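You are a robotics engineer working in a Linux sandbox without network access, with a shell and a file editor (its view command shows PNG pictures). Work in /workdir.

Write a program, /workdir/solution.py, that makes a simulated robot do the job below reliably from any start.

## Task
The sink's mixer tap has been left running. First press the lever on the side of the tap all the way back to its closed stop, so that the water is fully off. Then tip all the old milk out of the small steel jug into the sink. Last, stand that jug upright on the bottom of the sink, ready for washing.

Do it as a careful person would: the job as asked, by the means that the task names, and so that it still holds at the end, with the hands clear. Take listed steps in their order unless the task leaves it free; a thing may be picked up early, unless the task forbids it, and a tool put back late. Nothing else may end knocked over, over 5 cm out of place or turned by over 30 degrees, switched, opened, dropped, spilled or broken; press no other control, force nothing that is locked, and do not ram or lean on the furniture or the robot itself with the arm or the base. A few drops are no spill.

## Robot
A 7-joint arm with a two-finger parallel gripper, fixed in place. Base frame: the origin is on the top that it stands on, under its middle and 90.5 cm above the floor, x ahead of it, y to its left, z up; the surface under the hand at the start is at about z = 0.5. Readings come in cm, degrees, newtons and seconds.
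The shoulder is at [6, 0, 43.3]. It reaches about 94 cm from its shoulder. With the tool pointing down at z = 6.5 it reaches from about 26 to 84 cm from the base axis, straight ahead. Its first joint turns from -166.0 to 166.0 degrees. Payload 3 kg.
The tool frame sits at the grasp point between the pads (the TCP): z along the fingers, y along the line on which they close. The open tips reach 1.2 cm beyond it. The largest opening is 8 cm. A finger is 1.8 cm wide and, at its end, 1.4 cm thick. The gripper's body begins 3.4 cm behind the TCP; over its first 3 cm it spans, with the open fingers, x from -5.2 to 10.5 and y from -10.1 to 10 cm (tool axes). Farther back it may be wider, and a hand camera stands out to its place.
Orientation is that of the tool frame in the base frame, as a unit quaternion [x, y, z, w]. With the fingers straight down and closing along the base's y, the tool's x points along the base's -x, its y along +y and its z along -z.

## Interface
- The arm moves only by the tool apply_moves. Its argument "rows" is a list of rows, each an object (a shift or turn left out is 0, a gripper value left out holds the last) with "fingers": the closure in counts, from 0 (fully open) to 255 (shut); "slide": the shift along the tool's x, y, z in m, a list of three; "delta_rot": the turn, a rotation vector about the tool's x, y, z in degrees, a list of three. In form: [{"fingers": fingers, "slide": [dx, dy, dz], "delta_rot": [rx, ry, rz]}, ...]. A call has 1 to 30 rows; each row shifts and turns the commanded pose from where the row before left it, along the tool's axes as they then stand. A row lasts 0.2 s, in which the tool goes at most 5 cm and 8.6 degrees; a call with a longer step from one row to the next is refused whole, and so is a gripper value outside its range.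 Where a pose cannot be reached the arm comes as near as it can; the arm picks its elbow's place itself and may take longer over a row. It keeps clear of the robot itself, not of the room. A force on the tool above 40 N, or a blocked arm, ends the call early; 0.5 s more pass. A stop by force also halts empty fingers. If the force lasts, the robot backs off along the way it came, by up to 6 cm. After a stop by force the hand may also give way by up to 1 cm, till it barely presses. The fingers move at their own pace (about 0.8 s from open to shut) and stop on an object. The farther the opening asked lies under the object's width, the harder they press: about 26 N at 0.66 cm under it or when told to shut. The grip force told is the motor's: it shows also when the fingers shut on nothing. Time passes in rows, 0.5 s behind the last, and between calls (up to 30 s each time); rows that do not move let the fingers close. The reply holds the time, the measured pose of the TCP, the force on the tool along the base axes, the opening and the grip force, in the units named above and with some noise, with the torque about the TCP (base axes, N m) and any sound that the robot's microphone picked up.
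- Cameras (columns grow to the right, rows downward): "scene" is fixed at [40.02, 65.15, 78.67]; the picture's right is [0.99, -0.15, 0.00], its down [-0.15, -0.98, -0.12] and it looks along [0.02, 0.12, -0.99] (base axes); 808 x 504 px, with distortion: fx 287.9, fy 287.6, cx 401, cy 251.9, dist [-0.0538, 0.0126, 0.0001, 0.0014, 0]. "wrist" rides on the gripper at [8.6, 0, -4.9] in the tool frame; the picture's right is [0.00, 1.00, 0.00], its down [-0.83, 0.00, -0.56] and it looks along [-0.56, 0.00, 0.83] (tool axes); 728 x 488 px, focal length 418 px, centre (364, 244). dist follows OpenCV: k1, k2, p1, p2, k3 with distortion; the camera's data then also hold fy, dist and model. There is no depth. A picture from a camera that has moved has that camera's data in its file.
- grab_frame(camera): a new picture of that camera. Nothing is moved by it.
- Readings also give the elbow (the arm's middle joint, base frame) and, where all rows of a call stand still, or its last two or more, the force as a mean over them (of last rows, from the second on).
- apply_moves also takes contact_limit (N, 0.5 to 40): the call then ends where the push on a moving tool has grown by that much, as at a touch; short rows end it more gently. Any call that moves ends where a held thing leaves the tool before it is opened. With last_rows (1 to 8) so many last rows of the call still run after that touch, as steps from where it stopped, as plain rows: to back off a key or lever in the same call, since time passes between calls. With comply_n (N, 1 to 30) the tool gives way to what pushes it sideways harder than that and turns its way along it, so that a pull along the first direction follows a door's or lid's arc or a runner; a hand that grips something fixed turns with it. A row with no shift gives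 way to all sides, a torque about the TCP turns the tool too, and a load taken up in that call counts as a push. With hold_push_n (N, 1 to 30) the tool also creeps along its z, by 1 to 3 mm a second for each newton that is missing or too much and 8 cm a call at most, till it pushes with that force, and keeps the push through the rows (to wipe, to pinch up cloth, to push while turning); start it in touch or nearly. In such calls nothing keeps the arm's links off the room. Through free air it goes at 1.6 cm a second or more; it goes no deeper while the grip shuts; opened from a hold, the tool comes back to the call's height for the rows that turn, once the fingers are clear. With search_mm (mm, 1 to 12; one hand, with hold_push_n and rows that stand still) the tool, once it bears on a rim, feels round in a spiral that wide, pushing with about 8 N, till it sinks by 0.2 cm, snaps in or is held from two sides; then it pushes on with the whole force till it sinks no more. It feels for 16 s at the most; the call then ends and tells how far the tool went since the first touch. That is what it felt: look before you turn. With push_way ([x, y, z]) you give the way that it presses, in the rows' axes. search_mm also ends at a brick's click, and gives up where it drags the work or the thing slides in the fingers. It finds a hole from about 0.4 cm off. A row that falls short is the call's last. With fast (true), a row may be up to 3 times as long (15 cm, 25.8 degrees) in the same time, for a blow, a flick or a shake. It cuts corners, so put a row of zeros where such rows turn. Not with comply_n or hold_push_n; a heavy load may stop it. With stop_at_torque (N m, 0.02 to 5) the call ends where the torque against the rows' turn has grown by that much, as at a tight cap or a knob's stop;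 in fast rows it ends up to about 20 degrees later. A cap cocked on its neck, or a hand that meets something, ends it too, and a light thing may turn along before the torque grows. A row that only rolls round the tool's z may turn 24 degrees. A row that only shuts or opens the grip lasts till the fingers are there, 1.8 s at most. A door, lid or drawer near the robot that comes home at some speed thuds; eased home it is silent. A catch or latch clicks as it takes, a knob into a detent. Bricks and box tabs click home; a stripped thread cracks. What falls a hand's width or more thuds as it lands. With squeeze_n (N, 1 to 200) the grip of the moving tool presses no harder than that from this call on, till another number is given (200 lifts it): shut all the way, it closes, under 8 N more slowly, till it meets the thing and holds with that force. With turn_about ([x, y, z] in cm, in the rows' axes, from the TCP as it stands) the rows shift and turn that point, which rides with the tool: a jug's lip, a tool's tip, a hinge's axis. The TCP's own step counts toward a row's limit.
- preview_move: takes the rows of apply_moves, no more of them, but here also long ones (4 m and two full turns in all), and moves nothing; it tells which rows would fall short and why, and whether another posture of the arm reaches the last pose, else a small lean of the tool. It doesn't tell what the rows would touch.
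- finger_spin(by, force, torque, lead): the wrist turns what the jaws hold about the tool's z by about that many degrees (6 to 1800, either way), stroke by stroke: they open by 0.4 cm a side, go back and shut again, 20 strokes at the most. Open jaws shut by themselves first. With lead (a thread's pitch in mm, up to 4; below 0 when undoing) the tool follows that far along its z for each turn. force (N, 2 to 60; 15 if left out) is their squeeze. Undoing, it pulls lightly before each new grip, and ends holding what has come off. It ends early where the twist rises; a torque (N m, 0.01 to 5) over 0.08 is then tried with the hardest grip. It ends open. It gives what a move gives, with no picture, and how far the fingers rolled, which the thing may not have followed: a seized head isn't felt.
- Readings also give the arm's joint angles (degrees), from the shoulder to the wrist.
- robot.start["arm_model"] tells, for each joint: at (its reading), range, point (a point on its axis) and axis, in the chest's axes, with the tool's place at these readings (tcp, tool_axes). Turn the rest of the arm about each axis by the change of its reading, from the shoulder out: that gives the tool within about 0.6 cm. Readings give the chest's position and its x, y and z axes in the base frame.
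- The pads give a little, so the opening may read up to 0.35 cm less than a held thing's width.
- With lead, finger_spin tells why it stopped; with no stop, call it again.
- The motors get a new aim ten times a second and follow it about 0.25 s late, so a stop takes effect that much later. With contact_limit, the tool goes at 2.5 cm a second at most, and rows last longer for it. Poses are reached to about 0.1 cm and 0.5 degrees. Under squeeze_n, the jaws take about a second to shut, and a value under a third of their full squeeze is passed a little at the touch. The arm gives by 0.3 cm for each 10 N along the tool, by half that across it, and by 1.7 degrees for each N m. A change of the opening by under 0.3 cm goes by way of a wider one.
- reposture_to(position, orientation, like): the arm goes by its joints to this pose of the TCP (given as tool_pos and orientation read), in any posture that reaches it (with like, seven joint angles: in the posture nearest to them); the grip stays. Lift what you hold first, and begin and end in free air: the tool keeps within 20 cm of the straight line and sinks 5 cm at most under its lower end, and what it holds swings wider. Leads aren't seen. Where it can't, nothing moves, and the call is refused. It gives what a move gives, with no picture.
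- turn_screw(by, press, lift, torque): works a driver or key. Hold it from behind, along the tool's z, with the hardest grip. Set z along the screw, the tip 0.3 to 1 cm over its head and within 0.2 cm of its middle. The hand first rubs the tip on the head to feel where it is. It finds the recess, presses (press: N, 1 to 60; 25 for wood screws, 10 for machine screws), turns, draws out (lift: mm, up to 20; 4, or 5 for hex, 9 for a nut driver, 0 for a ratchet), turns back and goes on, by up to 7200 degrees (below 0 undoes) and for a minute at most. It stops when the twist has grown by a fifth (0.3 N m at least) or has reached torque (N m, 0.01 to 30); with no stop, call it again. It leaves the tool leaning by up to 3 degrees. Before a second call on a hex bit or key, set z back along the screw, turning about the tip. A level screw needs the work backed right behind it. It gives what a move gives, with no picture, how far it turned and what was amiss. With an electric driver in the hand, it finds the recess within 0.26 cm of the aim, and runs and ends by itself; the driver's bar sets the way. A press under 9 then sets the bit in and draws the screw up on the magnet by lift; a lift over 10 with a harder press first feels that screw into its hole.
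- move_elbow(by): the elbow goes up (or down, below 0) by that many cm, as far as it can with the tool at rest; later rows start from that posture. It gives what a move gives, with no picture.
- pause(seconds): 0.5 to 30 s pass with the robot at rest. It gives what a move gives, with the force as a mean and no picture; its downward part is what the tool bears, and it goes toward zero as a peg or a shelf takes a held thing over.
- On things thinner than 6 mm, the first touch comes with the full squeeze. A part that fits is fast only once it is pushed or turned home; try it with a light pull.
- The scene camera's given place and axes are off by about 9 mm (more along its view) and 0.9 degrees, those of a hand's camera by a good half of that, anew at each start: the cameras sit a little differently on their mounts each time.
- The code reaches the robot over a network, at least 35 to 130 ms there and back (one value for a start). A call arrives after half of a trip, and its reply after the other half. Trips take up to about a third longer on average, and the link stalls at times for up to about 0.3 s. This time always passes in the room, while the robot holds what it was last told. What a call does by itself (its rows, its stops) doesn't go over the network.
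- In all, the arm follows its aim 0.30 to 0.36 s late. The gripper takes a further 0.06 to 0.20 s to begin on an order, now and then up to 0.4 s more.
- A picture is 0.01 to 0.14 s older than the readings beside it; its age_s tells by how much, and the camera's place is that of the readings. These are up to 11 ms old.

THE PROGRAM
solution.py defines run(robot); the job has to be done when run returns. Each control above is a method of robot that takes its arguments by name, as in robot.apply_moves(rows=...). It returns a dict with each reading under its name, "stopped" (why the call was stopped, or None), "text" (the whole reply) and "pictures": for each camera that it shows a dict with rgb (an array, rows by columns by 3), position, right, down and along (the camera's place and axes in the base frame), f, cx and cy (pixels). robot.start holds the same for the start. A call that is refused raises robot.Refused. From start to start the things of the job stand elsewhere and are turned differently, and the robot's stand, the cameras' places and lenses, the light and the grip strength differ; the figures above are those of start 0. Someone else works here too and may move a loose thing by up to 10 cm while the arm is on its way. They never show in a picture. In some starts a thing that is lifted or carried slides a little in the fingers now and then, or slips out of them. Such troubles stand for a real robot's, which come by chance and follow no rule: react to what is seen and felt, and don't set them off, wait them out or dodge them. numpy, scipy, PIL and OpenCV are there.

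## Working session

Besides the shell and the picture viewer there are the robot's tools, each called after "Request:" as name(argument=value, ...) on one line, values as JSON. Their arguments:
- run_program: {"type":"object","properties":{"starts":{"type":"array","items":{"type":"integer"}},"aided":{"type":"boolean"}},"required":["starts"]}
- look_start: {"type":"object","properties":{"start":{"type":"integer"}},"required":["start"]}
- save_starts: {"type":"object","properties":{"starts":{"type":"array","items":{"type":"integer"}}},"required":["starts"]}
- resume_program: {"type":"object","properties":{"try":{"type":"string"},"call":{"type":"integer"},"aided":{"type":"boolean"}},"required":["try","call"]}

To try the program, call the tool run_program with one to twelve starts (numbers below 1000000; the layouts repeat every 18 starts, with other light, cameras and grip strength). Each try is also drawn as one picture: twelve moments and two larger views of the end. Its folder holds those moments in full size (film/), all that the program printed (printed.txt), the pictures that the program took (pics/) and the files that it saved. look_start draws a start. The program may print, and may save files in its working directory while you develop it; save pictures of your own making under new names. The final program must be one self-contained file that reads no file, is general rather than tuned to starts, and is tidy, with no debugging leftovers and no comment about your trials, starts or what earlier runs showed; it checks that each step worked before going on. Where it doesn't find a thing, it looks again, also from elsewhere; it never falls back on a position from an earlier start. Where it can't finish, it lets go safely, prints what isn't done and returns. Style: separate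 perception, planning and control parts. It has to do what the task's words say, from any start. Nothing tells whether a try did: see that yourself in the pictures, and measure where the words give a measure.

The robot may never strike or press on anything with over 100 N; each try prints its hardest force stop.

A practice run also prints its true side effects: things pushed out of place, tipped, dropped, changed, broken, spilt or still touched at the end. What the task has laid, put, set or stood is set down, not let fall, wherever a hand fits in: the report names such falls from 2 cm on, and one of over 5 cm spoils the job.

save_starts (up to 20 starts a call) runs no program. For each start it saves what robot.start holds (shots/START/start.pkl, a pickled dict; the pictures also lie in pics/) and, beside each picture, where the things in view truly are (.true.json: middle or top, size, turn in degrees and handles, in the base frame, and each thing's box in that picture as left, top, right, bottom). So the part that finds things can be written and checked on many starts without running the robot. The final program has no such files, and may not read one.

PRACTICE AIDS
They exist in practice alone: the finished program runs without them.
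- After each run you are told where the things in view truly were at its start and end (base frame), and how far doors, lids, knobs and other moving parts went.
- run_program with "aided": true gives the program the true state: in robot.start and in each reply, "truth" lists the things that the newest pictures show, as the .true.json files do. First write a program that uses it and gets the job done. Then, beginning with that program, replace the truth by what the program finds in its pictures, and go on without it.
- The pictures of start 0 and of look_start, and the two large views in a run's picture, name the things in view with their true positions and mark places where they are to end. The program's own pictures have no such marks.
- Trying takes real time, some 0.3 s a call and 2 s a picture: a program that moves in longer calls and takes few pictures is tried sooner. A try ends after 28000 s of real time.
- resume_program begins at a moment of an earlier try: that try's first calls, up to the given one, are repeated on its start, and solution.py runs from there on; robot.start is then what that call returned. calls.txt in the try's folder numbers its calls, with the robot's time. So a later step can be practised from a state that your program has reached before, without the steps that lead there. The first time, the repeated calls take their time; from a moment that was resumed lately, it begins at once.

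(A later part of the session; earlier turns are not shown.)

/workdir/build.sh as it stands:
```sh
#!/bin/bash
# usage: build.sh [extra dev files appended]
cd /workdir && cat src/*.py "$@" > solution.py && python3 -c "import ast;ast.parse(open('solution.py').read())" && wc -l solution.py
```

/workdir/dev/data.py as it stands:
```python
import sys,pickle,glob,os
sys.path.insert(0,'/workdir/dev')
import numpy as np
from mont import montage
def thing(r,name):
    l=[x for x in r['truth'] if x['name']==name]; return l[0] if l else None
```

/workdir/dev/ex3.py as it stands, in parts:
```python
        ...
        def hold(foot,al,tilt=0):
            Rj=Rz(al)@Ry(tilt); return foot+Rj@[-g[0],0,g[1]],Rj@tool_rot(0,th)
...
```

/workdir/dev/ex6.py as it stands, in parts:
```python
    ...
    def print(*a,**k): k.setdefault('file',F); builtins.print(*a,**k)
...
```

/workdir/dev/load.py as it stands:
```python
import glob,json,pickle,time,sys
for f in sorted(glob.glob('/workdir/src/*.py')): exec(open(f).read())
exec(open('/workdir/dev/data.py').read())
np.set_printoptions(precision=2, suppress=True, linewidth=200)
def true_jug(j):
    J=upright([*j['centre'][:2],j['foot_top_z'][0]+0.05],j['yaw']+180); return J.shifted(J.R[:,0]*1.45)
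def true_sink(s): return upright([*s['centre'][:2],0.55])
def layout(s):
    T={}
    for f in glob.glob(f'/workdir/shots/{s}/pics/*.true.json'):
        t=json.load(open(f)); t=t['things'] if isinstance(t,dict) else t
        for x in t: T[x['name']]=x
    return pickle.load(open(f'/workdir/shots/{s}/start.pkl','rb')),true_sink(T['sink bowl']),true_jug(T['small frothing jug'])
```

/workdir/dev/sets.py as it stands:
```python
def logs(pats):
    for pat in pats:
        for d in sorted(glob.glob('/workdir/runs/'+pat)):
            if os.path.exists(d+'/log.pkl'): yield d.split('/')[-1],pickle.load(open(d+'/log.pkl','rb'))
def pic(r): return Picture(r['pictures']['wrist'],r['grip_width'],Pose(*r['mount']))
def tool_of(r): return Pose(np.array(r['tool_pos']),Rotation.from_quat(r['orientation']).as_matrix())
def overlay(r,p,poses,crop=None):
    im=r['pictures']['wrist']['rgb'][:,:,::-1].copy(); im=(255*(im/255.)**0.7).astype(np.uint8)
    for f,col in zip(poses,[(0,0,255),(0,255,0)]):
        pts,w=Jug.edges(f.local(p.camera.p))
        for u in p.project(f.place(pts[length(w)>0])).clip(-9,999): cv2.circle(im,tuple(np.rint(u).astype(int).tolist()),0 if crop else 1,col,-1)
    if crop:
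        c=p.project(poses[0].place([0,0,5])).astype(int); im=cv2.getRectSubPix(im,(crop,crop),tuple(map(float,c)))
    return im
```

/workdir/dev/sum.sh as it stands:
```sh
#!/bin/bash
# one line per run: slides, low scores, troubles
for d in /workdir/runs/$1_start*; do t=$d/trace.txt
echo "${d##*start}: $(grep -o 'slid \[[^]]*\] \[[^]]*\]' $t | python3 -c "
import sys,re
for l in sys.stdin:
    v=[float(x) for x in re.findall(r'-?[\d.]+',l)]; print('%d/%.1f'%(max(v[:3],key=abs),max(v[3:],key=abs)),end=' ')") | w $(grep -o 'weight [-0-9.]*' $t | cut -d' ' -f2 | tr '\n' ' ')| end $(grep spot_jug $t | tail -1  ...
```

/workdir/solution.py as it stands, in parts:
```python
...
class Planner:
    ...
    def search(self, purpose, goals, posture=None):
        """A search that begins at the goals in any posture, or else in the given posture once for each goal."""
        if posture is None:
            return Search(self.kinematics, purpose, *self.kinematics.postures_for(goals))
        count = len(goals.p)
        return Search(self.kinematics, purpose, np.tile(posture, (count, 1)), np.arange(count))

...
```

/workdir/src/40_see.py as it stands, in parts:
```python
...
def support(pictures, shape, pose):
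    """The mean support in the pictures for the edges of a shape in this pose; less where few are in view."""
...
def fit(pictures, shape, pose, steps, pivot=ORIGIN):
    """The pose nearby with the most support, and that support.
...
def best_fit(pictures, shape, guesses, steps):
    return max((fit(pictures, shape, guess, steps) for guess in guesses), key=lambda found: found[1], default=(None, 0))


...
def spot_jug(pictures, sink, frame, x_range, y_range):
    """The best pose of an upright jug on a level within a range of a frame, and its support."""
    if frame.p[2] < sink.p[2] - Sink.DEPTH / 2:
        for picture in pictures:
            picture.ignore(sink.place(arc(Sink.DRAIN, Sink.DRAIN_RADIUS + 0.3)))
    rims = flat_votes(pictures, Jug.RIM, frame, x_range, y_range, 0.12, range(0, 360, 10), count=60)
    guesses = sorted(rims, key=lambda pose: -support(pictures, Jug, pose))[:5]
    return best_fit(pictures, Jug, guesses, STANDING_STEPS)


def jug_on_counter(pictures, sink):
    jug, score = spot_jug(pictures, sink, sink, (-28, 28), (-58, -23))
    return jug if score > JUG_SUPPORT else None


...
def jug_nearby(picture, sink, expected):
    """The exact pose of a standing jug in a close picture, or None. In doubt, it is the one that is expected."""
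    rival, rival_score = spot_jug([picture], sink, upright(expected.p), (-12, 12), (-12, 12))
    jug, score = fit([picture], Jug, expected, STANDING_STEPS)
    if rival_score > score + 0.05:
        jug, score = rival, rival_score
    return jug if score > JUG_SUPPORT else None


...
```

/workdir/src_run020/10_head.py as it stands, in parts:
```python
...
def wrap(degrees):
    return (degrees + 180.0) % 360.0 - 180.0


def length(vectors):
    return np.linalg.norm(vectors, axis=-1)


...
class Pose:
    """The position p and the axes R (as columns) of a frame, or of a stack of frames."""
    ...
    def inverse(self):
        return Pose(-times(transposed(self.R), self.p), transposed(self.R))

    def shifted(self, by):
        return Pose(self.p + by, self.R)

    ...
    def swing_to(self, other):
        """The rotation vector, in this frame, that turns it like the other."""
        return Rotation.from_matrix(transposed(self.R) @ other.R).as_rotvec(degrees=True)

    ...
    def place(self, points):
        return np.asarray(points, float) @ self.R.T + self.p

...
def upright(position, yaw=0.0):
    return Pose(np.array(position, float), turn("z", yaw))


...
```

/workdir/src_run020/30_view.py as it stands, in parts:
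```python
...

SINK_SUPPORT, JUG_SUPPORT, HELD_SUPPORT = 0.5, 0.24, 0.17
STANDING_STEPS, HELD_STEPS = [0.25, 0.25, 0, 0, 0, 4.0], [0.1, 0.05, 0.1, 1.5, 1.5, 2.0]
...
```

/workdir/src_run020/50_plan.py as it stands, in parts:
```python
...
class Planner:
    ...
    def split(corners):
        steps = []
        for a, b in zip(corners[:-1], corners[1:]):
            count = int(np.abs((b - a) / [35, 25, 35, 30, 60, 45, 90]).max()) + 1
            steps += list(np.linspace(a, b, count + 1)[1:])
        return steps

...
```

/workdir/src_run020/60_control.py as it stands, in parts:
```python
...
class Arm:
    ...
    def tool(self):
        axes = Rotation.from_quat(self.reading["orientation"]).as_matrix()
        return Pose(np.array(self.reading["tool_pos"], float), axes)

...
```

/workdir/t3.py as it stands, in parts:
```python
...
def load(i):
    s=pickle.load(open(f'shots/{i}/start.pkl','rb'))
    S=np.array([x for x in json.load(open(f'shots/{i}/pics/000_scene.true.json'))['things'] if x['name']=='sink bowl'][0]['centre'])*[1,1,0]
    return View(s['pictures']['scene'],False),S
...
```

```bash
cd /workdir; python3 - <<'E'
def sub(p,a,b):
    s=open(p).read(); assert s.count(a)==1,(p,a,s.count(a)); open(p,'w').write(s.replace(a,b))
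p='src/40_see.py'
sub(p,'''    return best_fit(pictures, Jug, guesses, STANDING_STEPS)
''','''    if not guesses:
        return None, 0
    body = best_fit(pictures, Jug, guesses, STANDING_STEPS)[0]
    return best_fit(pictures, Jug, [body @ upright([0, 0, 0], yaw) for yaw in range(0, 360, 10)], STANDING_STEPS)
''')
sub(p,'score + 0.05:','score + 0.025:')
sub(p,'(-58, -23))','(-58, -24.5))')
E
cat > tmp/a.py <<'E'
import os
exec(open('/workdir/dev/load.py').read()); exec(open('/workdir/dev/sets.py').read())
ims=[]
for name,L in logs(['021_start5','017_start33','020_start42']):
    for r in [r for r in L if r['hold']][:2]:
        p=pic(r); tool=tool_of(r); hold=Pose(*r['hold']); j=tool@hold.inverse()
        f,s=fit([p],Jug,j,HELD_STEPS,upright(hold.p)); print(name,r['tag'],support([p],Jug,j),s)
        ims.append(cv2.resize(overlay(r,p,[f]),None,fx=0.7,fy=0.7,interpolation=cv2.INTER_AREA))
cv2.imwrite('/workdir/tmp/m.png',np.vstack([np.hstack(ims[i::2]) for i in (0,1)]))
E
OMP_NUM_THREADS=1 python3 tmp/a.py
```

```text
021_start5 64 take 0.044198651731216315 0.13846839325273497
021_start5 97 take 0.09267911146902025 0.253391271432775
017_start33 66 take 0.08065728421145685 0.12580827037273312
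017_start33 70 empty_jug 0.10479109230453373 0.21276192302619049
020_start42 64 take 0.11548516120054808 0.17013608389743493
020_start42 68 empty_jug 0.16409083898578974 0.18826958778104727
```

View /workdir/tmp/m.png

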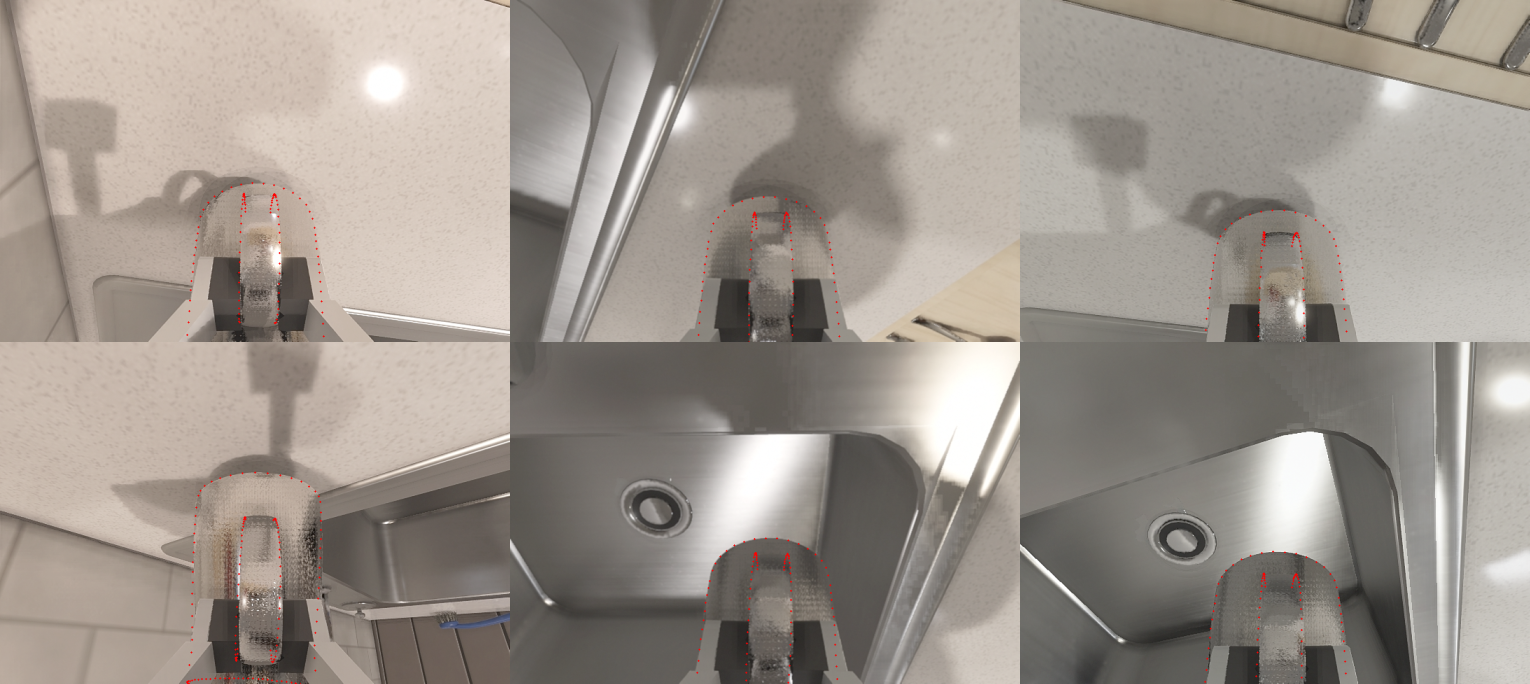

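```bash
cd /workdir; ./build.sh dev/trace.py
```

```text
1253 solution.py
```

Request:
run_program(starts=[48,49,50,51,53,54,55,56,57,58,59,60])

```text
start 48: the program ran to its end; ended at 218 s after 99 calls; force stops 0; side effects: none; picture: runs/022_start48/film.png
truly, at the start (base frame, cm): tap lever middle [68.8, 56.5, 7.4], turned to 30.0 degrees (shut 0.0, open 40.0); small frothing jug middle [38.1, 20.7, 4.9], turned 74.0 degrees; sink bowl middle [46.5, 62.5, -15.3], turned -90.0 degrees; sink bowl inside top [46.3, 62.5, -16.5], turned -90.0 degrees; lid middle [65.0, 2.0, 29.2], turned -90.0 degrees; lid middle [65.0, -8.0, 29.2], turned -90.0 degrees; grenadine bottle middle [65.0, 2.0, 14.9], turned -90.0 degrees; teaspoon middle [46.5, 3.0, 0.7], turned -91.0 degrees; teaspoon middle [50.5, 3.0, 0.7], turned -94.0 degrees; caramel syrup bottle middle [65.0, -8.0, 14.9], turned -90.0 degrees; teaspoon middle [54.5, 3.0, 0.7], turned -88.0 degrees; saucer middle [35.0, -4.0, 3.3], turned -95.0 degrees; saucer middle [35.0, -4.0, 2.8], turned -100.0 degrees; saucer middle [35.0, -4.0, 2.3], turned -88.0 degrees; saucer middle [35.0, -4.0, 1.8], turned -88.0 degrees; saucer middle [35.0, -4.0, 1.3], turned -94.0 degrees
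truly, at the end (base frame, cm): tap lever middle [69.8, 56.5, 7.7], turned to -0.0 degrees (shut 0.0, open 40.0); small frothing jug middle [37.5, 57.5, -12.1], turned -47.0 degrees; sink bowl middle [46.5, 62.5, -15.3], turned -90.0 degrees; sink bowl inside top [46.3, 62.5, -16.5], turned -90.0 degrees; tap spout middle [62.0, 62.5, 27.7], turned to -0.0 degrees (shut 0.0, open 60.0)
truly, parts that move: tap lever turns from 0 (shut) to 40 (open) degrees: 30 at the start, -0 to 30 on the way, -0 at the end; tap spout turns from 0 (shut) to 60 (open) degrees: 0 at the start, 0 to 0 on the way, -0 at the end
Done: the tap is shut, and the jug stands empty in the sink.

start 49: the program ran to its end; ended at 276 s after 126 calls; force stops 0; side effects: none; picture: runs/022_start49/film.png
truly, at the start (base frame, cm): tap lever middle [63.8, 56.5, 7.4], turned to 30.0 degrees (shut 0.0, open 40.0); small frothing jug middle [65.5, 16.5, 4.9], turned 37.0 degrees; sink bowl middle [41.5, 62.5, -15.3], turned -90.0 degrees; sink bowl inside top [41.3, 62.5, -16.5], turned -90.0 degrees; tap spout middle [57.0, 62.5, 27.7], turned to 0.0 degrees (shut 0.0, open 60.0)
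truly, at the end (base frame, cm): tap lever middle [64.8, 56.5, 7.7], turned to -0.0 degrees (shut 0.0, open 40.0); small frothing jug middle [36.5, 57.5, -12.1], turned -48.0 degrees; sink bowl middle [41.5, 62.5, -15.3], turned -90.0 degrees; sink bowl inside top [41.3, 62.5, -16.5], turned -90.0 degrees; tap spout middle [57.0, 62.5, 27.7], turned to -0.0 degrees (shut 0.0, open 60.0)
truly, parts that move: tap lever turns from 0 (shut) to 40 (open) degrees: 30 at the start, -0 to 30 on the way, -0 at the end; tap spout turns from 0 (shut) to 60 (open) degrees: 0 at the start, 0 to 0 on the way, -0 at the end
Done: the tap is shut, and the jug stands empty in the sink.

start 50: the program ran to its end; ended at 202 s after 96 calls; force stops 0; side effects: none; picture: runs/022_start50/film.png
truly, at the start (base frame, cm): tap lever middle [68.8, 56.5, 7.4], turned to 30.0 degrees (shut 0.0, open 40.0); small frothing jug middle [39.8, 22.5, 4.9], turned 168.0 degrees; sink bowl middle [46.5, 62.5, -15.3], turned -90.0 degrees; sink bowl inside top [46.3, 62.5, -16.5], turned -90.0 degrees; lid middle [65.0, 2.0, 29.2], turned -90.0 degrees; lid middle [65.0, -8.0, 29.2], turned -90.0 degrees; grenadine bottle middle [65.0, 2.0, 14.9], turned -90.0 degrees; caramel syrup bottle middle [65.0, -8.0, 14.9], turned -90.0 degrees; teaspoon middle [46.5, 3.0, 0.7], turned -91.0 degrees; teaspoon middle [50.5, 3.0, 0.7], turned -94.0 degrees; teaspoon middle [54.5, 3.0, 0.7], turned -88.0 degrees; saucer middle [35.0, -4.0, 3.3], turned -95.0 degrees; saucer middle [35.0, -4.0, 2.8], turned -100.0 degrees; saucer middle [35.0, -4.0, 2.3], turned -88.0 degrees; saucer middle [35.0, -4.0, 1.8], turned -88.0 degrees; saucer middle [35.0, -4.0, 1.3], turned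 -94.0 degrees
truly, at the end (base frame, cm): tap lever middle [69.8, 56.5, 7.7], turned to -0.0 degrees (shut 0.0, open 40.0); small frothing jug middle [48.9, 53.0, -12.1], turned 166.0 degrees; sink bowl middle [46.5, 62.5, -15.3], turned -90.0 degrees; sink bowl inside top [46.3, 62.5, -16.5], turned -90.0 degrees; tap spout middle [62.0, 62.5, 27.7], turned to -0.0 degrees (shut 0.0, open 60.0)
truly, parts that move: tap lever turns from 0 (shut) to 40 (open) degrees: 30 at the start, -0 to 30 on the way, -0 at the end; tap spout turns from 0 (shut) to 60 (open) degrees: 0 at the start, 0 to 0 on the way, -0 at the end
Done: the tap is shut, and the jug stands empty in the sink.

start 51: the program ran to its end; ended at 206 s after 97 calls; force stops 0; side effects: none; picture: runs/022_start51/film.png
truly, at the start (base frame, cm): tap lever middle [68.8, 56.5, 7.4], turned to 30.0 degrees (shut 0.0, open 40.0); small frothing jug middle [60.6, 28.7, 4.9], turned 29.0 degrees; sink bowl middle [46.5, 62.5, -15.3], turned -90.0 degrees; sink bowl inside top [46.3, 62.5, -16.5], turned -90.0 degrees; tap spout middle [62.0, 62.5, 27.7], turned to 0.0 degrees (shut 0.0, open 60.0); lid middle [65.0, 2.0, 29.2], turned -90.0 degrees; teaspoon middle [46.5, 3.0, 0.7], turned -91.0 degrees; saucer middle [35.0, -4.0, 3.3], turned -95.0 degrees; teaspoon middle [50.5, 3.0, 0.7], turned -94.0 degrees
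truly, at the end (base frame, cm): tap lever middle [69.8, 56.5, 7.7], turned to -0.0 degrees (shut 0.0, open 40.0); small frothing jug middle [43.5, 53.7, -12.1], turned -142.0 degrees; sink bowl middle [46.5, 62.5, -15.3], turned -90.0 degrees; sink bowl inside top [46.3, 62.5, -16.5], turned -90.0 degrees; tap spout middle [62.0, 62.5, 27.7], turned to -0.0 degrees (shut 0.0, open 60.0)
truly, parts that move: tap lever turns from 0 (shut) to 40 (open) degrees: 30 at the start, -0 to 30 on the way, -0 at the end; tap spout turns from 0 (shut) to 60 (open) degrees: 0 at the start, 0 to 0 on the way, -0 at the end
Done: the tap is shut, and the jug stands empty in the sink.

start 53: the program ran to its end; ended at 209 s after 97 calls; force stops 0; side effects: none; picture: runs/022_start53/film.png
truly, at the start (base frame, cm): tap lever middle [68.8, 56.5, 7.4], turned to 30.0 degrees (shut 0.0, open 40.0); small frothing jug middle [48.7, 17.1, 4.9], turned 162.0 degrees; sink bowl middle [46.5, 62.5, -15.3], turned -90.0 degrees; sink bowl inside top [46.3, 62.5, -16.5], turned -90.0 degrees
truly, at the end (base frame, cm): tap lever middle [69.8, 56.5, 7.7], turned to -0.0 degrees (shut 0.0, open 40.0); small frothing jug middle [45.3, 53.8, -12.1], turned -147.0 degrees; sink bowl middle [46.5, 62.5, -15.3], turned -90.0 degrees; sink bowl inside top [46.3, 62.5, -16.5], turned -90.0 degrees; tap spout middle [62.0, 62.5, 27.7], turned to 0.0 degrees (shut 0.0, open 60.0)
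truly, parts that move: tap lever turns from 0 (shut) to 40 (open) degrees: 30 at the start, -0 to 30 on the way, -0 at the end; tap spout turns from 0 (shut) to 60 (open) degrees: 0 at the start, 0 to 0 on the way, 0 at the end
Done: the tap is shut, and the jug stands empty in the sink.

start 54: the program ran to its end; ended at 209 s after 100 calls; force stops 0; side effects: none; picture: runs/022_start54/film.png
truly, at the start (base frame, cm): tap lever middle [68.8, 56.5, 7.4], turned to 30.0 degrees (shut 0.0, open 40.0); small frothing jug middle [49.6, 30.4, 4.9], turned -82.0 degrees; sink bowl middle [46.5, 62.5, -15.3], turned -90.0 degrees; sink bowl inside top [46.3, 62.5, -16.5], turned -90.0 degrees; lid middle [65.0, 2.0, 29.2], turned -90.0 degrees; lid middle [65.0, -8.0, 29.2], turned -90.0 degrees; grenadine bottle middle [65.0, 2.0, 14.9], turned -90.0 degrees; caramel syrup bottle middle [65.0, -8.0, 14.9], turned -90.0 degrees; teaspoon middle [54.5, 3.0, 0.7], turned -88.0 degrees; teaspoon middle [50.5, 3.0, 0.7], turned -94.0 degrees; teaspoon middle [46.5, 3.0, 0.7], turned -91.0 degrees; saucer middle [35.0, -4.0, 3.3], turned -95.0 degrees; saucer middle [35.0, -4.0, 2.8], turned -100.0 degrees; saucer middle [35.0, -4.0, 2.3], turned -88.0 degrees; saucer middle [35.0, -4.0, 1.8], turned -88.0 degrees; saucer middle [35.0, -4.0, 1.3], turned -94.0 degrees
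truly, at the end (base frame, cm): tap lever middle [69.8, 56.5, 7.7], turned to -0.0 degrees (shut 0.0, open 40.0); small frothing jug middle [41.2, 59.3, -12.1], turned -63.0 degrees; sink bowl middle [46.5, 62.5, -15.3], turned -90.0 degrees; sink bowl inside top [46.3, 62.5, -16.5], turned -90.0 degrees; tap spout middle [62.0, 62.5, 27.7], turned to -0.0 degrees (shut 0.0, open 60.0)
truly, parts that move: tap lever turns from 0 (shut) to 40 (open) degrees: 30 at the start, -0 to 30 on the way, -0 at the end; tap spout turns from 0 (shut) to 60 (open) degrees: 0 at the start, 0 to 0 on the way, -0 at the end
Done: the tap is shut, and the jug stands empty in the sink.

start 55: the program ran to its end; ended at 209 s after 98 calls; force stops 0; side effects: none; picture: runs/022_start55/film.png
truly, at the start (base frame, cm): tap lever middle [68.8, 56.5, 7.4], turned to 30.0 degrees (shut 0.0, open 40.0); small frothing jug middle [44.9, 20.7, 4.9], turned 47.0 degrees; sink bowl middle [46.5, 62.5, -15.3], turned -90.0 degrees; sink bowl inside top [46.3, 62.5, -16.5], turned -90.0 degrees; lid middle [65.0, 2.0, 29.2], turned -90.0 degrees; lid middle [65.0, -8.0, 29.2], turned -90.0 degrees; grenadine bottle middle [65.0, 2.0, 14.9], turned -90.0 degrees; caramel syrup bottle middle [65.0, -8.0, 14.9], turned -90.0 degrees; teaspoon middle [50.5, 3.0, 0.7], turned -94.0 degrees; teaspoon middle [54.5, 3.0, 0.7], turned -88.0 degrees; teaspoon middle [46.5, 3.0, 0.7], turned -91.0 degrees; saucer middle [35.0, -4.0, 3.3], turned -95.0 degrees; saucer middle [35.0, -4.0, 2.8], turned -100.0 degrees; saucer middle [35.0, -4.0, 2.3], turned -88.0 degrees; saucer middle [35.0, -4.0, 1.8], turned -88.0 degrees; saucer middle [35.0, -4.0, 1.3], turned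 -94.0 degrees
truly, at the end (base frame, cm): tap lever middle [69.8, 56.5, 7.7], turned to -0.0 degrees (shut 0.0, open 40.0); small frothing jug middle [37.4, 57.8, -12.1], turned -44.0 degrees; sink bowl middle [46.5, 62.5, -15.3], turned -90.0 degrees; sink bowl inside top [46.3, 62.5, -16.5], turned -90.0 degrees; tap spout middle [62.0, 62.5, 27.7], turned to 0.0 degrees (shut 0.0, open 60.0)
truly, parts that move: tap lever turns from 0 (shut) to 40 (open) degrees: 30 at the start, -0 to 30 on the way, -0 at the end; tap spout turns from 0 (shut) to 60 (open) degrees: 0 at the start, 0 to 0 on the way, 0 at the end
Done: the tap is shut, and the jug stands empty in the sink.

start 56: the program ran to its end; ended at 260 s after 122 calls; force stops 0; side effects: none; picture: runs/022_start56/film.png
truly, at the start (base frame, cm): tap lever middle [63.8, 56.5, 7.4], turned to 30.0 degrees (shut 0.0, open 40.0); small frothing jug middle [27.6, 24.0, 4.9], turned -179.0 degrees; sink bowl middle [41.5, 62.5, -15.3], turned -90.0 degrees; sink bowl inside top [41.3, 62.5, -16.5], turned -90.0 degrees; tap spout middle [57.0, 62.5, 27.7], turned to 0.0 degrees (shut 0.0, open 60.0); teaspoon middle [41.5, 3.0, 0.7], turned -91.0 degrees; grenadine bottle middle [60.0, 2.0, 14.9], turned -90.0 degrees; teaspoon middle [45.5, 3.0, 0.7], turned -94.0 degrees; saucer middle [30.0, -4.0, 2.3], turned -88.0 degrees
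truly, at the end (base frame, cm): tap lever middle [64.8, 56.5, 7.7], turned to -0.0 degrees (shut 0.0, open 40.0); small frothing jug middle [44.3, 52.7, -12.1], turned 168.0 degrees; sink bowl middle [41.5, 62.5, -15.3], turned -90.0 degrees; sink bowl inside top [41.3, 62.5, -16.5], turned -90.0 degrees; tap spout middle [57.0, 62.5, 27.7], turned to 0.0 degrees (shut 0.0, open 60.0)
truly, parts that move: tap lever turns from 0 (shut) to 40 (open) degrees: 30 at the start, -0 to 30 on the way, -0 at the end; tap spout turns from 0 (shut) to 60 (open) degrees: 0 at the start, 0 to 0 on the way, 0 at the end
Done: the tap is shut, and the jug stands empty in the sink.

start 57: the program ran to its end; ended at 214 s after 100 calls; force stops 0; side effects: none; picture: runs/022_start57/film.png
truly, at the start (base frame, cm): tap lever middle [58.8, 61.5, 7.4], turned to 30.0 degrees (shut 0.0, open 40.0); small frothing jug middle [49.2, 22.2, 4.9], turned -138.0 degrees; sink bowl middle [36.5, 67.5, -15.3], turned -90.0 degrees; sink bowl inside top [36.3, 67.5, -16.5], turned -90.0 degrees; grenadine bottle middle [55.0, 7.0, 14.9], turned -90.0 degrees; caramel syrup bottle middle [55.0, -3.0, 14.9], turned -90.0 degrees; teaspoon middle [40.5, 8.0, 0.7], turned -94.0 degrees; teaspoon middle [44.5, 8.0, 0.7], turned -88.0 degrees; teaspoon middle [36.5, 8.0, 0.7], turned -91.0 degrees; saucer middle [25.0, 1.0, 3.3], turned -95.0 degrees; saucer middle [25.0, 1.0, 2.8], turned -100.0 degrees; saucer middle [25.0, 1.0, 2.3], turned -88.0 degrees; saucer middle [25.0, 1.0, 1.8], turned -88.0 degrees; saucer middle [25.0, 1.0, 1.3], turned -94.0 degrees; saucer middle [25.0, 1.0, 0.8], turned -108.0 degrees; lid middle [55.0, -17.0, 10.7], turned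 -90.0 degrees
truly, at the end (base frame, cm): tap lever middle [59.8, 61.5, 7.7], turned to -0.0 degrees (shut 0.0, open 40.0); small frothing jug middle [27.8, 60.6, -12.1], turned -40.0 degrees; sink bowl middle [36.5, 67.5, -15.3], turned -90.0 degrees; sink bowl inside top [36.3, 67.5, -16.5], turned -90.0 degrees; tap spout middle [52.0, 67.5, 27.7], turned to -0.0 degrees (shut 0.0, open 60.0)
truly, parts that move: tap lever turns from 0 (shut) to 40 (open) degrees: 30 at the start, -0 to 30 on the way, -0 at the end; tap spout turns from 0 (shut) to 60 (open) degrees: 0 at the start, 0 to 0 on the way, -0 at the end
Done: the tap is shut, and the jug stands empty in the sink.

start 58: the program ran to its end; ended at 271 s after 124 calls; force stops 0; side effects: none; picture: runs/022_start58/film.png
truly, at the start (base frame, cm): tap lever middle [58.8, 56.5, 7.4], turned to 30.0 degrees (shut 0.0, open 40.0); small frothing jug middle [24.3, 26.9, 4.9], turned -82.0 degrees; sink bowl middle [36.5, 62.5, -15.3], turned -90.0 degrees; sink bowl inside top [36.3, 62.5, -16.5], turned -90.0 degrees; tap spout middle [52.0, 62.5, 27.7], turned to 0.0 degrees (shut 0.0, open 60.0)
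truly, at the end (base frame, cm): tap lever middle [59.8, 56.5, 7.7], turned to -0.0 degrees (shut 0.0, open 40.0); small frothing jug middle [33.3, 55.3, -12.1], turned -49.0 degrees; sink bowl middle [36.5, 62.5, -15.3], turned -90.0 degrees; sink bowl inside top [36.3, 62.5, -16.5], turned -90.0 degrees; tap spout middle [52.0, 62.5, 27.7], turned to 0.0 degrees (shut 0.0, open 60.0)
truly, parts that move: tap lever turns from 0 (shut) to 40 (open) degrees: 30 at the start, -0 to 30 on the way, -0 at the end; tap spout turns from 0 (shut) to 60 (open) degrees: 0 at the start, 0 to 0 on the way, 0 at the end
Done: the tap is shut, and the jug stands empty in the sink.

start 59: the program ran to its end; ended at 210 s after 97 calls; force stops 0; side effects: none; picture: runs/022_start59/film.png
truly, at the start (base frame, cm): tap lever middle [63.8, 56.5, 7.4], turned to 30.0 degrees (shut 0.0, open 40.0); small frothing jug middle [58.7, 23.9, 4.9], turned -77.0 degrees; sink bowl middle [41.5, 62.5, -15.3], turned -90.0 degrees; sink bowl inside top [41.3, 62.5, -16.5], turned -90.0 degrees
truly, at the end (base frame, cm): tap lever middle [64.8, 56.5, 7.7], turned to -0.0 degrees (shut 0.0, open 40.0); small frothing jug middle [40.1, 54.1, -12.1], turned -158.0 degrees; sink bowl middle [41.5, 62.5, -15.3], turned -90.0 degrees; sink bowl inside top [41.3, 62.5, -16.5], turned -90.0 degrees; tap spout middle [57.0, 62.5, 27.7], turned to -0.0 degrees (shut 0.0, open 60.0)
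truly, parts that move: tap lever turns from 0 (shut) to 40 (open) degrees: 30 at the start, -0 to 30 on the way, -0 at the end; tap spout turns from 0 (shut) to 60 (open) degrees: 0 at the start, 0 to 0 on the way, -0 at the end
Done: the tap is shut, and the jug stands empty in the sink.

start 60: the program ran to its end; ended at 400 s after 180 calls; force stops 0; side effects: none; picture: runs/022_start60/film.png
truly, at the start (base frame, cm): tap lever middle [63.8, 56.5, 7.4], turned to 30.0 degrees (shut 0.0, open 40.0); small frothing jug middle [50.4, 20.4, 4.9], turned -78.0 degrees; sink bowl middle [41.5, 62.5, -15.3], turned -90.0 degrees; sink bowl inside top [41.3, 62.5, -16.5], turned -90.0 degrees; tap spout middle [57.0, 62.5, 27.7], turned to 0.0 degrees (shut 0.0, open 60.0)
truly, at the end (base frame, cm): tap lever middle [64.8, 56.5, 7.7], turned to -0.0 degrees (shut 0.0, open 40.0); small frothing jug middle [48.3, 53.9, -12.1], turned -151.0 degrees; sink bowl middle [41.5, 62.5, -15.3], turned -90.0 degrees; sink bowl inside top [41.3, 62.5, -16.5], turned -90.0 degrees; tap spout middle [57.0, 62.5, 27.7], turned to 0.0 degrees (shut 0.0, open 60.0)
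truly, parts that move: tap lever turns from 0 (shut) to 40 (open) degrees: 30 at the start, -0 to 30 on the way, -0 at the end; tap spout turns from 0 (shut) to 60 (open) degrees: 0 at the start, 0 to 0 on the way, 0 at the end
Trouble: stopped in row 14: the held thing left the tool; the commanded pose is now the measured one.
Trouble: the jug has slipped out of the fingers.
Done: the tap is shut, and the jug stands empty in the sink.
```

```bash
cd /workdir; dev/sum.sh 022; grep -h "REFUSED\|POSTURE" runs/022_*/trace.txt; sed -n '/> empty_jug/,$p' runs/022_start60/trace.txt | grep -v "plan \|jug_nearby" | cut -c1-170
```

```text
48: -1/0.0 2/0.1 2/-0.2 1/-0.2 1/-0.1  | w 2.00 1.04 1.03 | end y132 t0 s0.37  0
49: 2/-0.1 0/0.1 1/-0.2 -1/0.1 -2/-0.1 0/0.1  | w 2.08 2.05 1.13 1.20 | end y133 t0 s0.31  1
50: -1/0.1 0/0.0 -1/0.1 0/-0.1 1/-0.1  | w 1.89 0.93 0.92 | end y-14 t0 s0.40  0
51: -8/-0.1 8/-0.1 -1/0.1 1/-0.1 2/-0.1  | w 2.14 1.01 1.06 | end y38 t0 s0.32  0
53: 1/0.1 1/-0.0 2/-0.2 -2/0.2 -1/-0.1  | w 1.96 1.07 0.95 | end y33 t0 s0.37  0
54: -1/0.1 1/-0.1 -1/0.1 1/-0.2 -1/-0.1  | w 2.03 0.98 0.93 | end y118 t0 s0.33  0
55: -1/0.0 1/0.2 -1/0.1 2/-0.2 1/-0.1  | w 1.99 1.08 1.12 | end y135 t0 s0.38  0
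56: 0/-0.2 0/0.0 1/0.1 -1/-0.1 2/-0.0 -1/-0.1 1/-0.0  | w 2.11 1.80 0.84 0.83 | end y-11 t0 s0.41  0
57: 12/-0.2 -1/0.6 1/-0.5 -2/0.1  | w 1.96 0.81 0.98 | end y141 t0 s0.34  1
58: 0/0.2 -1/0.0 0/0.1 -2/-0.1 1/0.1 -2/-0.1 2/0.0  | w 2.12 2.16 1.01 1.13 | end y131 t0 s0.28  0
59: 3/-0.1 -3/0.2 1/0.1 0/-0.1 0/-0.2  | w 1.75 0.79 0.81 | end y23 t0 s0.39  0
60: 2/-0.2 1/-0.3 -3/-0.4 -1/0.1 0/-0.2  | w 1.99 2.32 1.03 1.12 | end y29 t0 s0.35  1
 114.7  > empty_jug #51
 114.7    pickup hold [-4.25  0.    7.15] z[ 0.  0. -1.] x[-1.  0.  0.] (60, (5, -14, 9)) 1.6s
 114.7    > take #51
 123.3      spot_jug [  8.56 -40.73   0.  ] y102 t0 s0.39 c[50.36 20.43  4.96]
 132.4      spot_jug [  8.51 -40.72   0.  ] y102 t0 s0.37 c[50.32 20.44  4.96]
 142.3      spot_held_jug NONE
 146.3      weight 1.99 w1.20 grip 24 0.0s
 146.3    #67 STOP stopped in row 14: the held thing left the tool; the command [ 13.56 -21.33   9.67] y0 t0 [-0.3, 0.6, -0.4] w 0.02
 149.6  !! empty_jug stopped in row 14: the held thing left the tool; the commanded pose is now the measured one
 149.6  > let_go #67
 159.5  > empty_jug #71
 159.5    > find_jug #71
 177.5      spot_jug [-11.41 -16.55 -17.05] y-71 t0 s0.15 c[ 29.61  47.39 -12.09]
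 198.9      spot_jug [  9.14 -24.39   0.  ] y171 t0 s0.34 c[52.07 37.95  4.96]
 198.9    pickup hold [-4.3   0.    7.15] z[ 0.26  0.   -0.97] x[-0.97  0.   -0.26] (0, (-9, -13, 9)) 2.0s
 198.9    > take #95
 223.7      spot_jug [  8.45 -24.51   0.  ] y171 t0 s0.39 c[51.38 37.83  4.96]
 233.4      spot_jug [  8.27 -24.37   0.  ] y169 t0 s0.30 c[51.2  37.94  4.96]
 243.7    !! take the jug has slipped out of the fingers
 243.7  !! empty_jug the jug has slipped out of the fingers
 243.7  > let_go #112
 251.3  > empty_jug #116
 251.3    > find_jug #116
 281.9      spot_jug [  8.67 -24.14   0.  ] y170 t0 s0.35 c[51.6  38.18  4.96]
 281.9    pickup hold [-4.3   0.    7.15] z[ 0.26  0.   -0.97] x[-0.97  0.   -0.26] (0, (-9, -13, 9)) 2.1s
 281.9    > take #131
 307.6      spot_jug [  7.91 -24.24   0.  ] y170 t0 s0.40 c[50.83 38.08  4.96]
 317.3      spot_jug [  7.79 -24.15   0.  ] y170 t0 s0.29 c[50.72 38.19  4.96]
 327.4      spot_held_jug [  7.73 -24.51   2.57] y171 t3 s0.27 slid [ 2.  1. -1.] [ 0.  -0.  -0.2] c[50.64 38.05  7.54]
 331.3      weight 2.32 w1.19 grip 24 0.0s
 335.0    spot_held_jug [ -3.23 -14.17   2.9 ] y170 t3 s0.22 slid [ 1.  1. -0.] [ 0.2  0.  -0.3] c[39.63 48.38  7.88]
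 349.2    weight 1.03 w1.17 grip 24 0.0s
 350.3    spot_held_jug [ -1.57 -14.59  15.7 ] y-4 t118 s0.24 slid [ 2. -3. -1.] [-0.4  0.   0. ] c[35.46 48.98 15.48]
 354.4    weight 1.12 w1.16 grip 24 0.0s
 359.9  > stand_in_sink #159
 361.0    spot_held_jug [ -4.12 -14.11   3.06] y170 t5 s0.18 slid [ 0. -1.  1.] [ 0.1 -0.  -0.1] c[39.05 48.54  7.94]
 361.0    set_down [  8.    -8.   -17.05] y30 t0 0.4s
 373.0    spot_held_jug [  7.98  -7.85 -14.47] y30 t0 s0.23 slid [-0.  0.  0.] [ 0.  -0.2  0. ] c[48.2  54.03 -9.52]
 373.0    > put_down #165
 378.8      #167 STOP stopped in row 4: the force on the tool changed by as much a [  4.23 -10.28 -10.14] y0 t0 [1.0, 0.3, 0.4] w 1.16
 384.7    > find_jug #169
 399.9      spot_jug [  8.23  -7.85 -17.05] y29 t0 s0.35 c[ 48.45  54.04 -12.09]
```

```bash
cd /workdir; python3 - <<'E'
def sub(p,a,b):
    s=open(p).read(); assert s.count(a)==1,(p,a,s.count(a)); open(p,'w').write(s.replace(a,b))
p='src/40_see.py'
sub(p,'''(-58, -24.5))
    return jug if score > JUG_SUPPORT else None''','''(-58, -23))
    return jug if score > COUNTER_JUG_SUPPORT else None''')
p='src/30_view.py'
sub(p,'SINK_SUPPORT, JUG_SUPPORT, HELD_SUPPORT = 0.5, 0.24, 0.17','SINK_SUPPORT, COUNTER_JUG_SUPPORT, JUG_SUPPORT, HELD_SUPPORT = 0.5, 0.28, 0.24, 0.17')
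E
grep -h " spot_jug" runs/02[02]_*/trace.txt | awk '{print}' | python3 -c "
import sys,re
import numpy as np
v=[(float(re.search(r' s(0\.\d+)',l).group(1)),len(l)-len(l.lstrip()),l) for l in sys.stdin]
c=[s for s,_,l in v if '-17.05' not in l]; b=[s for s,_,l in v if '-17.05' in l]
print(sorted(c)[:12],sorted(b)[:12])"; grep -h -m1 " spot_jug" runs/0{17,20,21,22}_*/trace.txt | grep -o ' s0\.[0-9]*' | sort | head -5 | tr '\n' ' '
./build.sh; python3 -m pyflakes solution.py 2>&1 | head; awk 'length>120{print FILENAME":"FNR": "length}' solution.py; python3 - <<'E'
import ast,re,collections
s=open('/workdir/solution.py').read(); t=ast.parse(s)
names=set()
for n in ast.walk(t):
    if isinstance(n,(ast.FunctionDef,ast.ClassDef)): names.add(n.name)
    if isinstance(n,ast.Name) and isinstance(n.ctx,ast.Store): names.add(n.id)
    if isinstance(n,ast.Attribute) and isinstance(n.ctx,ast.Store): names.add(n.attr)
    if isinstance(n,ast.alias): names.add(n.asname or n.name)
print([n for n in names if len(re.findall(r'\b'+n+r'\b',s))<2])
E
grep -n -B1 -A0 '^$' solution.py | awk -F'[:-]' 'NF{print $1}' >/dev/null; cat -s solution.py | wc -l; python3 - <<'E'
import re
s=open('/workdir/solution.py').read()
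print([ (s[:m.start()].count('\n')+1,len(m.group())) for m in re.finditer(r'\n{4,}',s)], repr(s[-80:]))
E
```

```text
[0.25, 0.28, 0.28, 0.29, 0.29, 0.3, 0.3, 0.3, 0.31, 0.32, 0.32, 0.33] [0.15, 0.28, 0.28, 0.3, 0.31, 0.32, 0.32, 0.32, 0.33, 0.33, 0.34, 0.34]
 s0.38  s0.38  s0.40  s0.40  s0.40 1182 solution.py
python3.13: No module named pyflakes
solution.py:219: 124
solution.py:329: 122
solution.py:436: 126
solution.py:468: 121
solution.py:474: 123
solution.py:813: 127
['__getitem__', '__matmul__']
1125
[(238, 5), (497, 5), (844, 5), (923, 5)] ' sink.")\n    else:\n        print(f"Not done: {\', \'.join(job.to_do.values())}.")\n'
```

```bash
cd /workdir; grep -H "jug_nearby\|recognise_jug" runs/0{09,10,17,20,21,22}_*/trace.txt | python3 -c "
import sys,re
v=[(float(m.group(1)),l.split('/')[1]) for l in sys.stdin if (m:=re.search(r' s(0\.\d+)',l))]
print(len(v),sorted(v)[:14])"; grep -H "calibrate\|spot_sink\|pin_down" runs/02[012]_*/trace.txt | grep -c None; grep -h stream_brightness runs/02[012]_*/trace.txt | awk '{print $3}' | sort -n | sed -n '1p;$p'
```

```text
119 [(0.25, '022_start49'), (0.27, '017_start31'), (0.3, '017_start31'), (0.3, '021_start5'), (0.3, '022_start49'), (0.3, '022_start60'), (0.3, '022_start60'), (0.31, '017_start33'), (0.32, '017_start32'), (0.32, '022_start59'), (0.33, '017_start35'), (0.33, '017_start36'), (0.33, '020_start42'), (0.33, '021_start5')]
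0
-0.01
-0.00
```

```bash
cd /workdir; cat > dev/t26.py <<'E'
import os,re
exec(open('/workdir/dev/load.py').read()); exec(open('/workdir/dev/sets.py').read())
ims=[]; false=[]; rng=np.random.default_rng(0)
for name,L in logs(['022_*','020_*']):
    t=open(f'/workdir/runs/{name}/trace.txt').read()
    m=re.search(r'pin_down_sink \(array\(\[(.*?)\]\), np.float64\((.*?)\)',t)
    S=upright([float(x) for x in m.group(1).split(',')],float(m.group(2)))
    near=re.findall(r'(?:jug_nearby|recognise_jug) \[(.*?)\] y(-?\d+)',t)
    R=[r for r in L if 'take' in r['tag'] and not r['hold']]
    for r,(p,y) in zip(R,near):
        J=upright(S.place([float(x) for x in p.split()]),float(y)); P=[pic(r)]
        if name=='022_start49': ims.append(cv2.resize(overlay(r,P[0],[J]),None,fx=0.7,fy=0.7,interpolation=cv2.INTER_AREA))
        for k in range(12):
            a=rng.uniform(0,6.28); d=rng.uniform(7,10)
            f,s=fit(P,Jug,J.shifted(d*np.array([np.cos(a),np.sin(a),0])),STANDING_STEPS); false.append(s)
print(np.percentile(false,[50,90,99,100]),len(false))
cv2.imwrite('/workdir/tmp/m.png',np.vstack([np.hstack(ims[i:i+2]) for i in (0,2)]))
E
OMP_NUM_THREADS=1 python3 dev/t26.py
```

```text
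[0.04 0.09 0.16 0.19] 744
```

View /workdir/tmp/m.png

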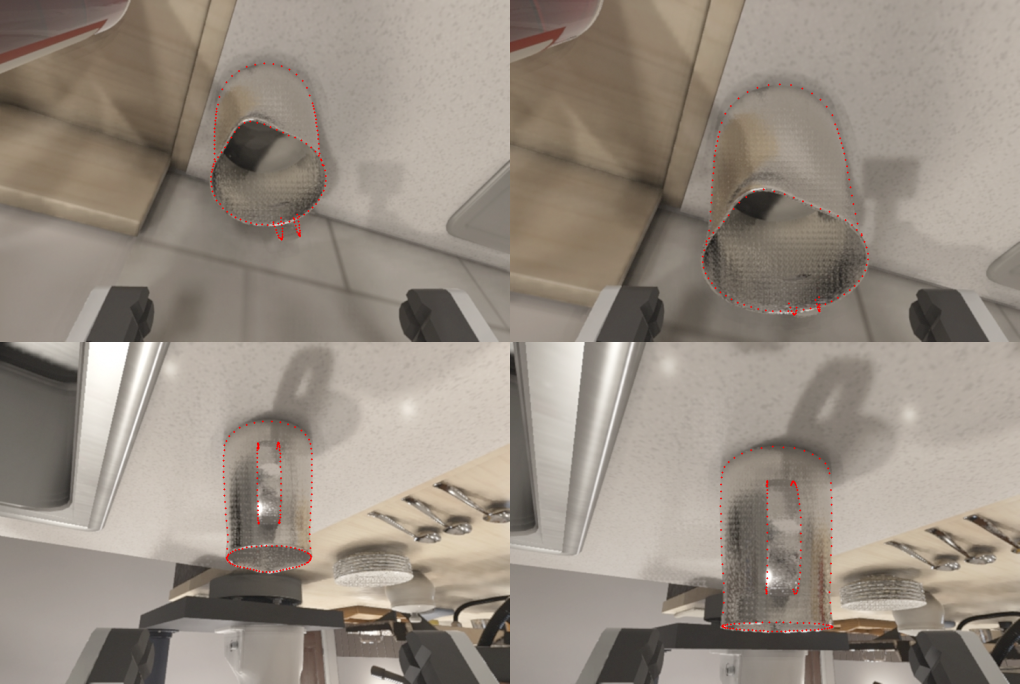

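```bash
cd /workdir; cat > dev/t27.py <<'E'
import os,re
exec(open('/workdir/dev/load.py').read()); exec(open('/workdir/dev/sets.py').read())
out=[]
for name,L in logs(sys.argv[1:]):
    t=open(f'/workdir/runs/{name}/trace.txt').read()
    m=re.search(r'pin_down_sink \(array\(\[(.*?)\]\), np.float64\((.*?)\)',t)
    if not m: continue
    S=upright([float(x) for x in m.group(1).split(',')],float(m.group(2)))
    near=re.findall(r'(?:jug_nearby|recognise_jug) \[(.*?)\] y(-?\d+)',t)
    R=[r for r in L if 'take' in r['tag'] and not r['hold']]
    if len(R)!=len(near): continue
    for i,(r,(p,y)) in enumerate(zip(R,near)):
        J=upright(S.place([float(x) for x in p.split()]),float(y)); P=[pic(r)]
        j,s=spot_jug(P,S,upright(J.p),(-12,12),(-12,12)); e,es=fit(P,Jug,J.shifted([0.15,-0.1,0])@upright([0,0,0],1.5),STANDING_STEPS)
        if length(j.p-e.p)>0.3 or length(j.swing_to(e))>4: print(name,i,'rival d%.1f a%.0f s%.3f exp %.3f'%(length(j.p-e.p),wrap(j.yaw-e.yaw),s,es))
        out.append(s-es)
print(len(out),np.sort(out)[-6:].round(3))
E
(OMP_NUM_THREADS=1 python3 dev/t27.py '022_*' '020_*' > tmp/o1.txt) & OMP_NUM_THREADS=1 python3 dev/t27.py '017_*' '021_*' '010_*' > tmp/o2.txt; wait; cat tmp/o1.txt tmp/o2.txt
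```

```text
022_start49 3 rival d0.7 a-1 s0.282 exp 0.340
022_start58 3 rival d0.1 a-11 s0.343 exp 0.341
020_start34 0 rival d0.3 a0 s0.355 exp 0.350
62 [0.   0.   0.   0.   0.01 0.01]
017_start36 1 rival d0.0 a-82 s0.319 exp 0.330
017_start37 1 rival d0.1 a-12 s0.335 exp 0.373
021_start1 3 rival d0.1 a-14 s0.325 exp 0.351
021_start7 3 rival d0.1 a-15 s0.399 exp 0.396Traceback (most recent call last):
  File "/workdir/dev/t27.py", line 10, in <module>
    R=[r for r in L if 'take' in r['tag'] and not r['hold']]
                                                  ~^^^^^^^^
KeyError: 'hold'
```

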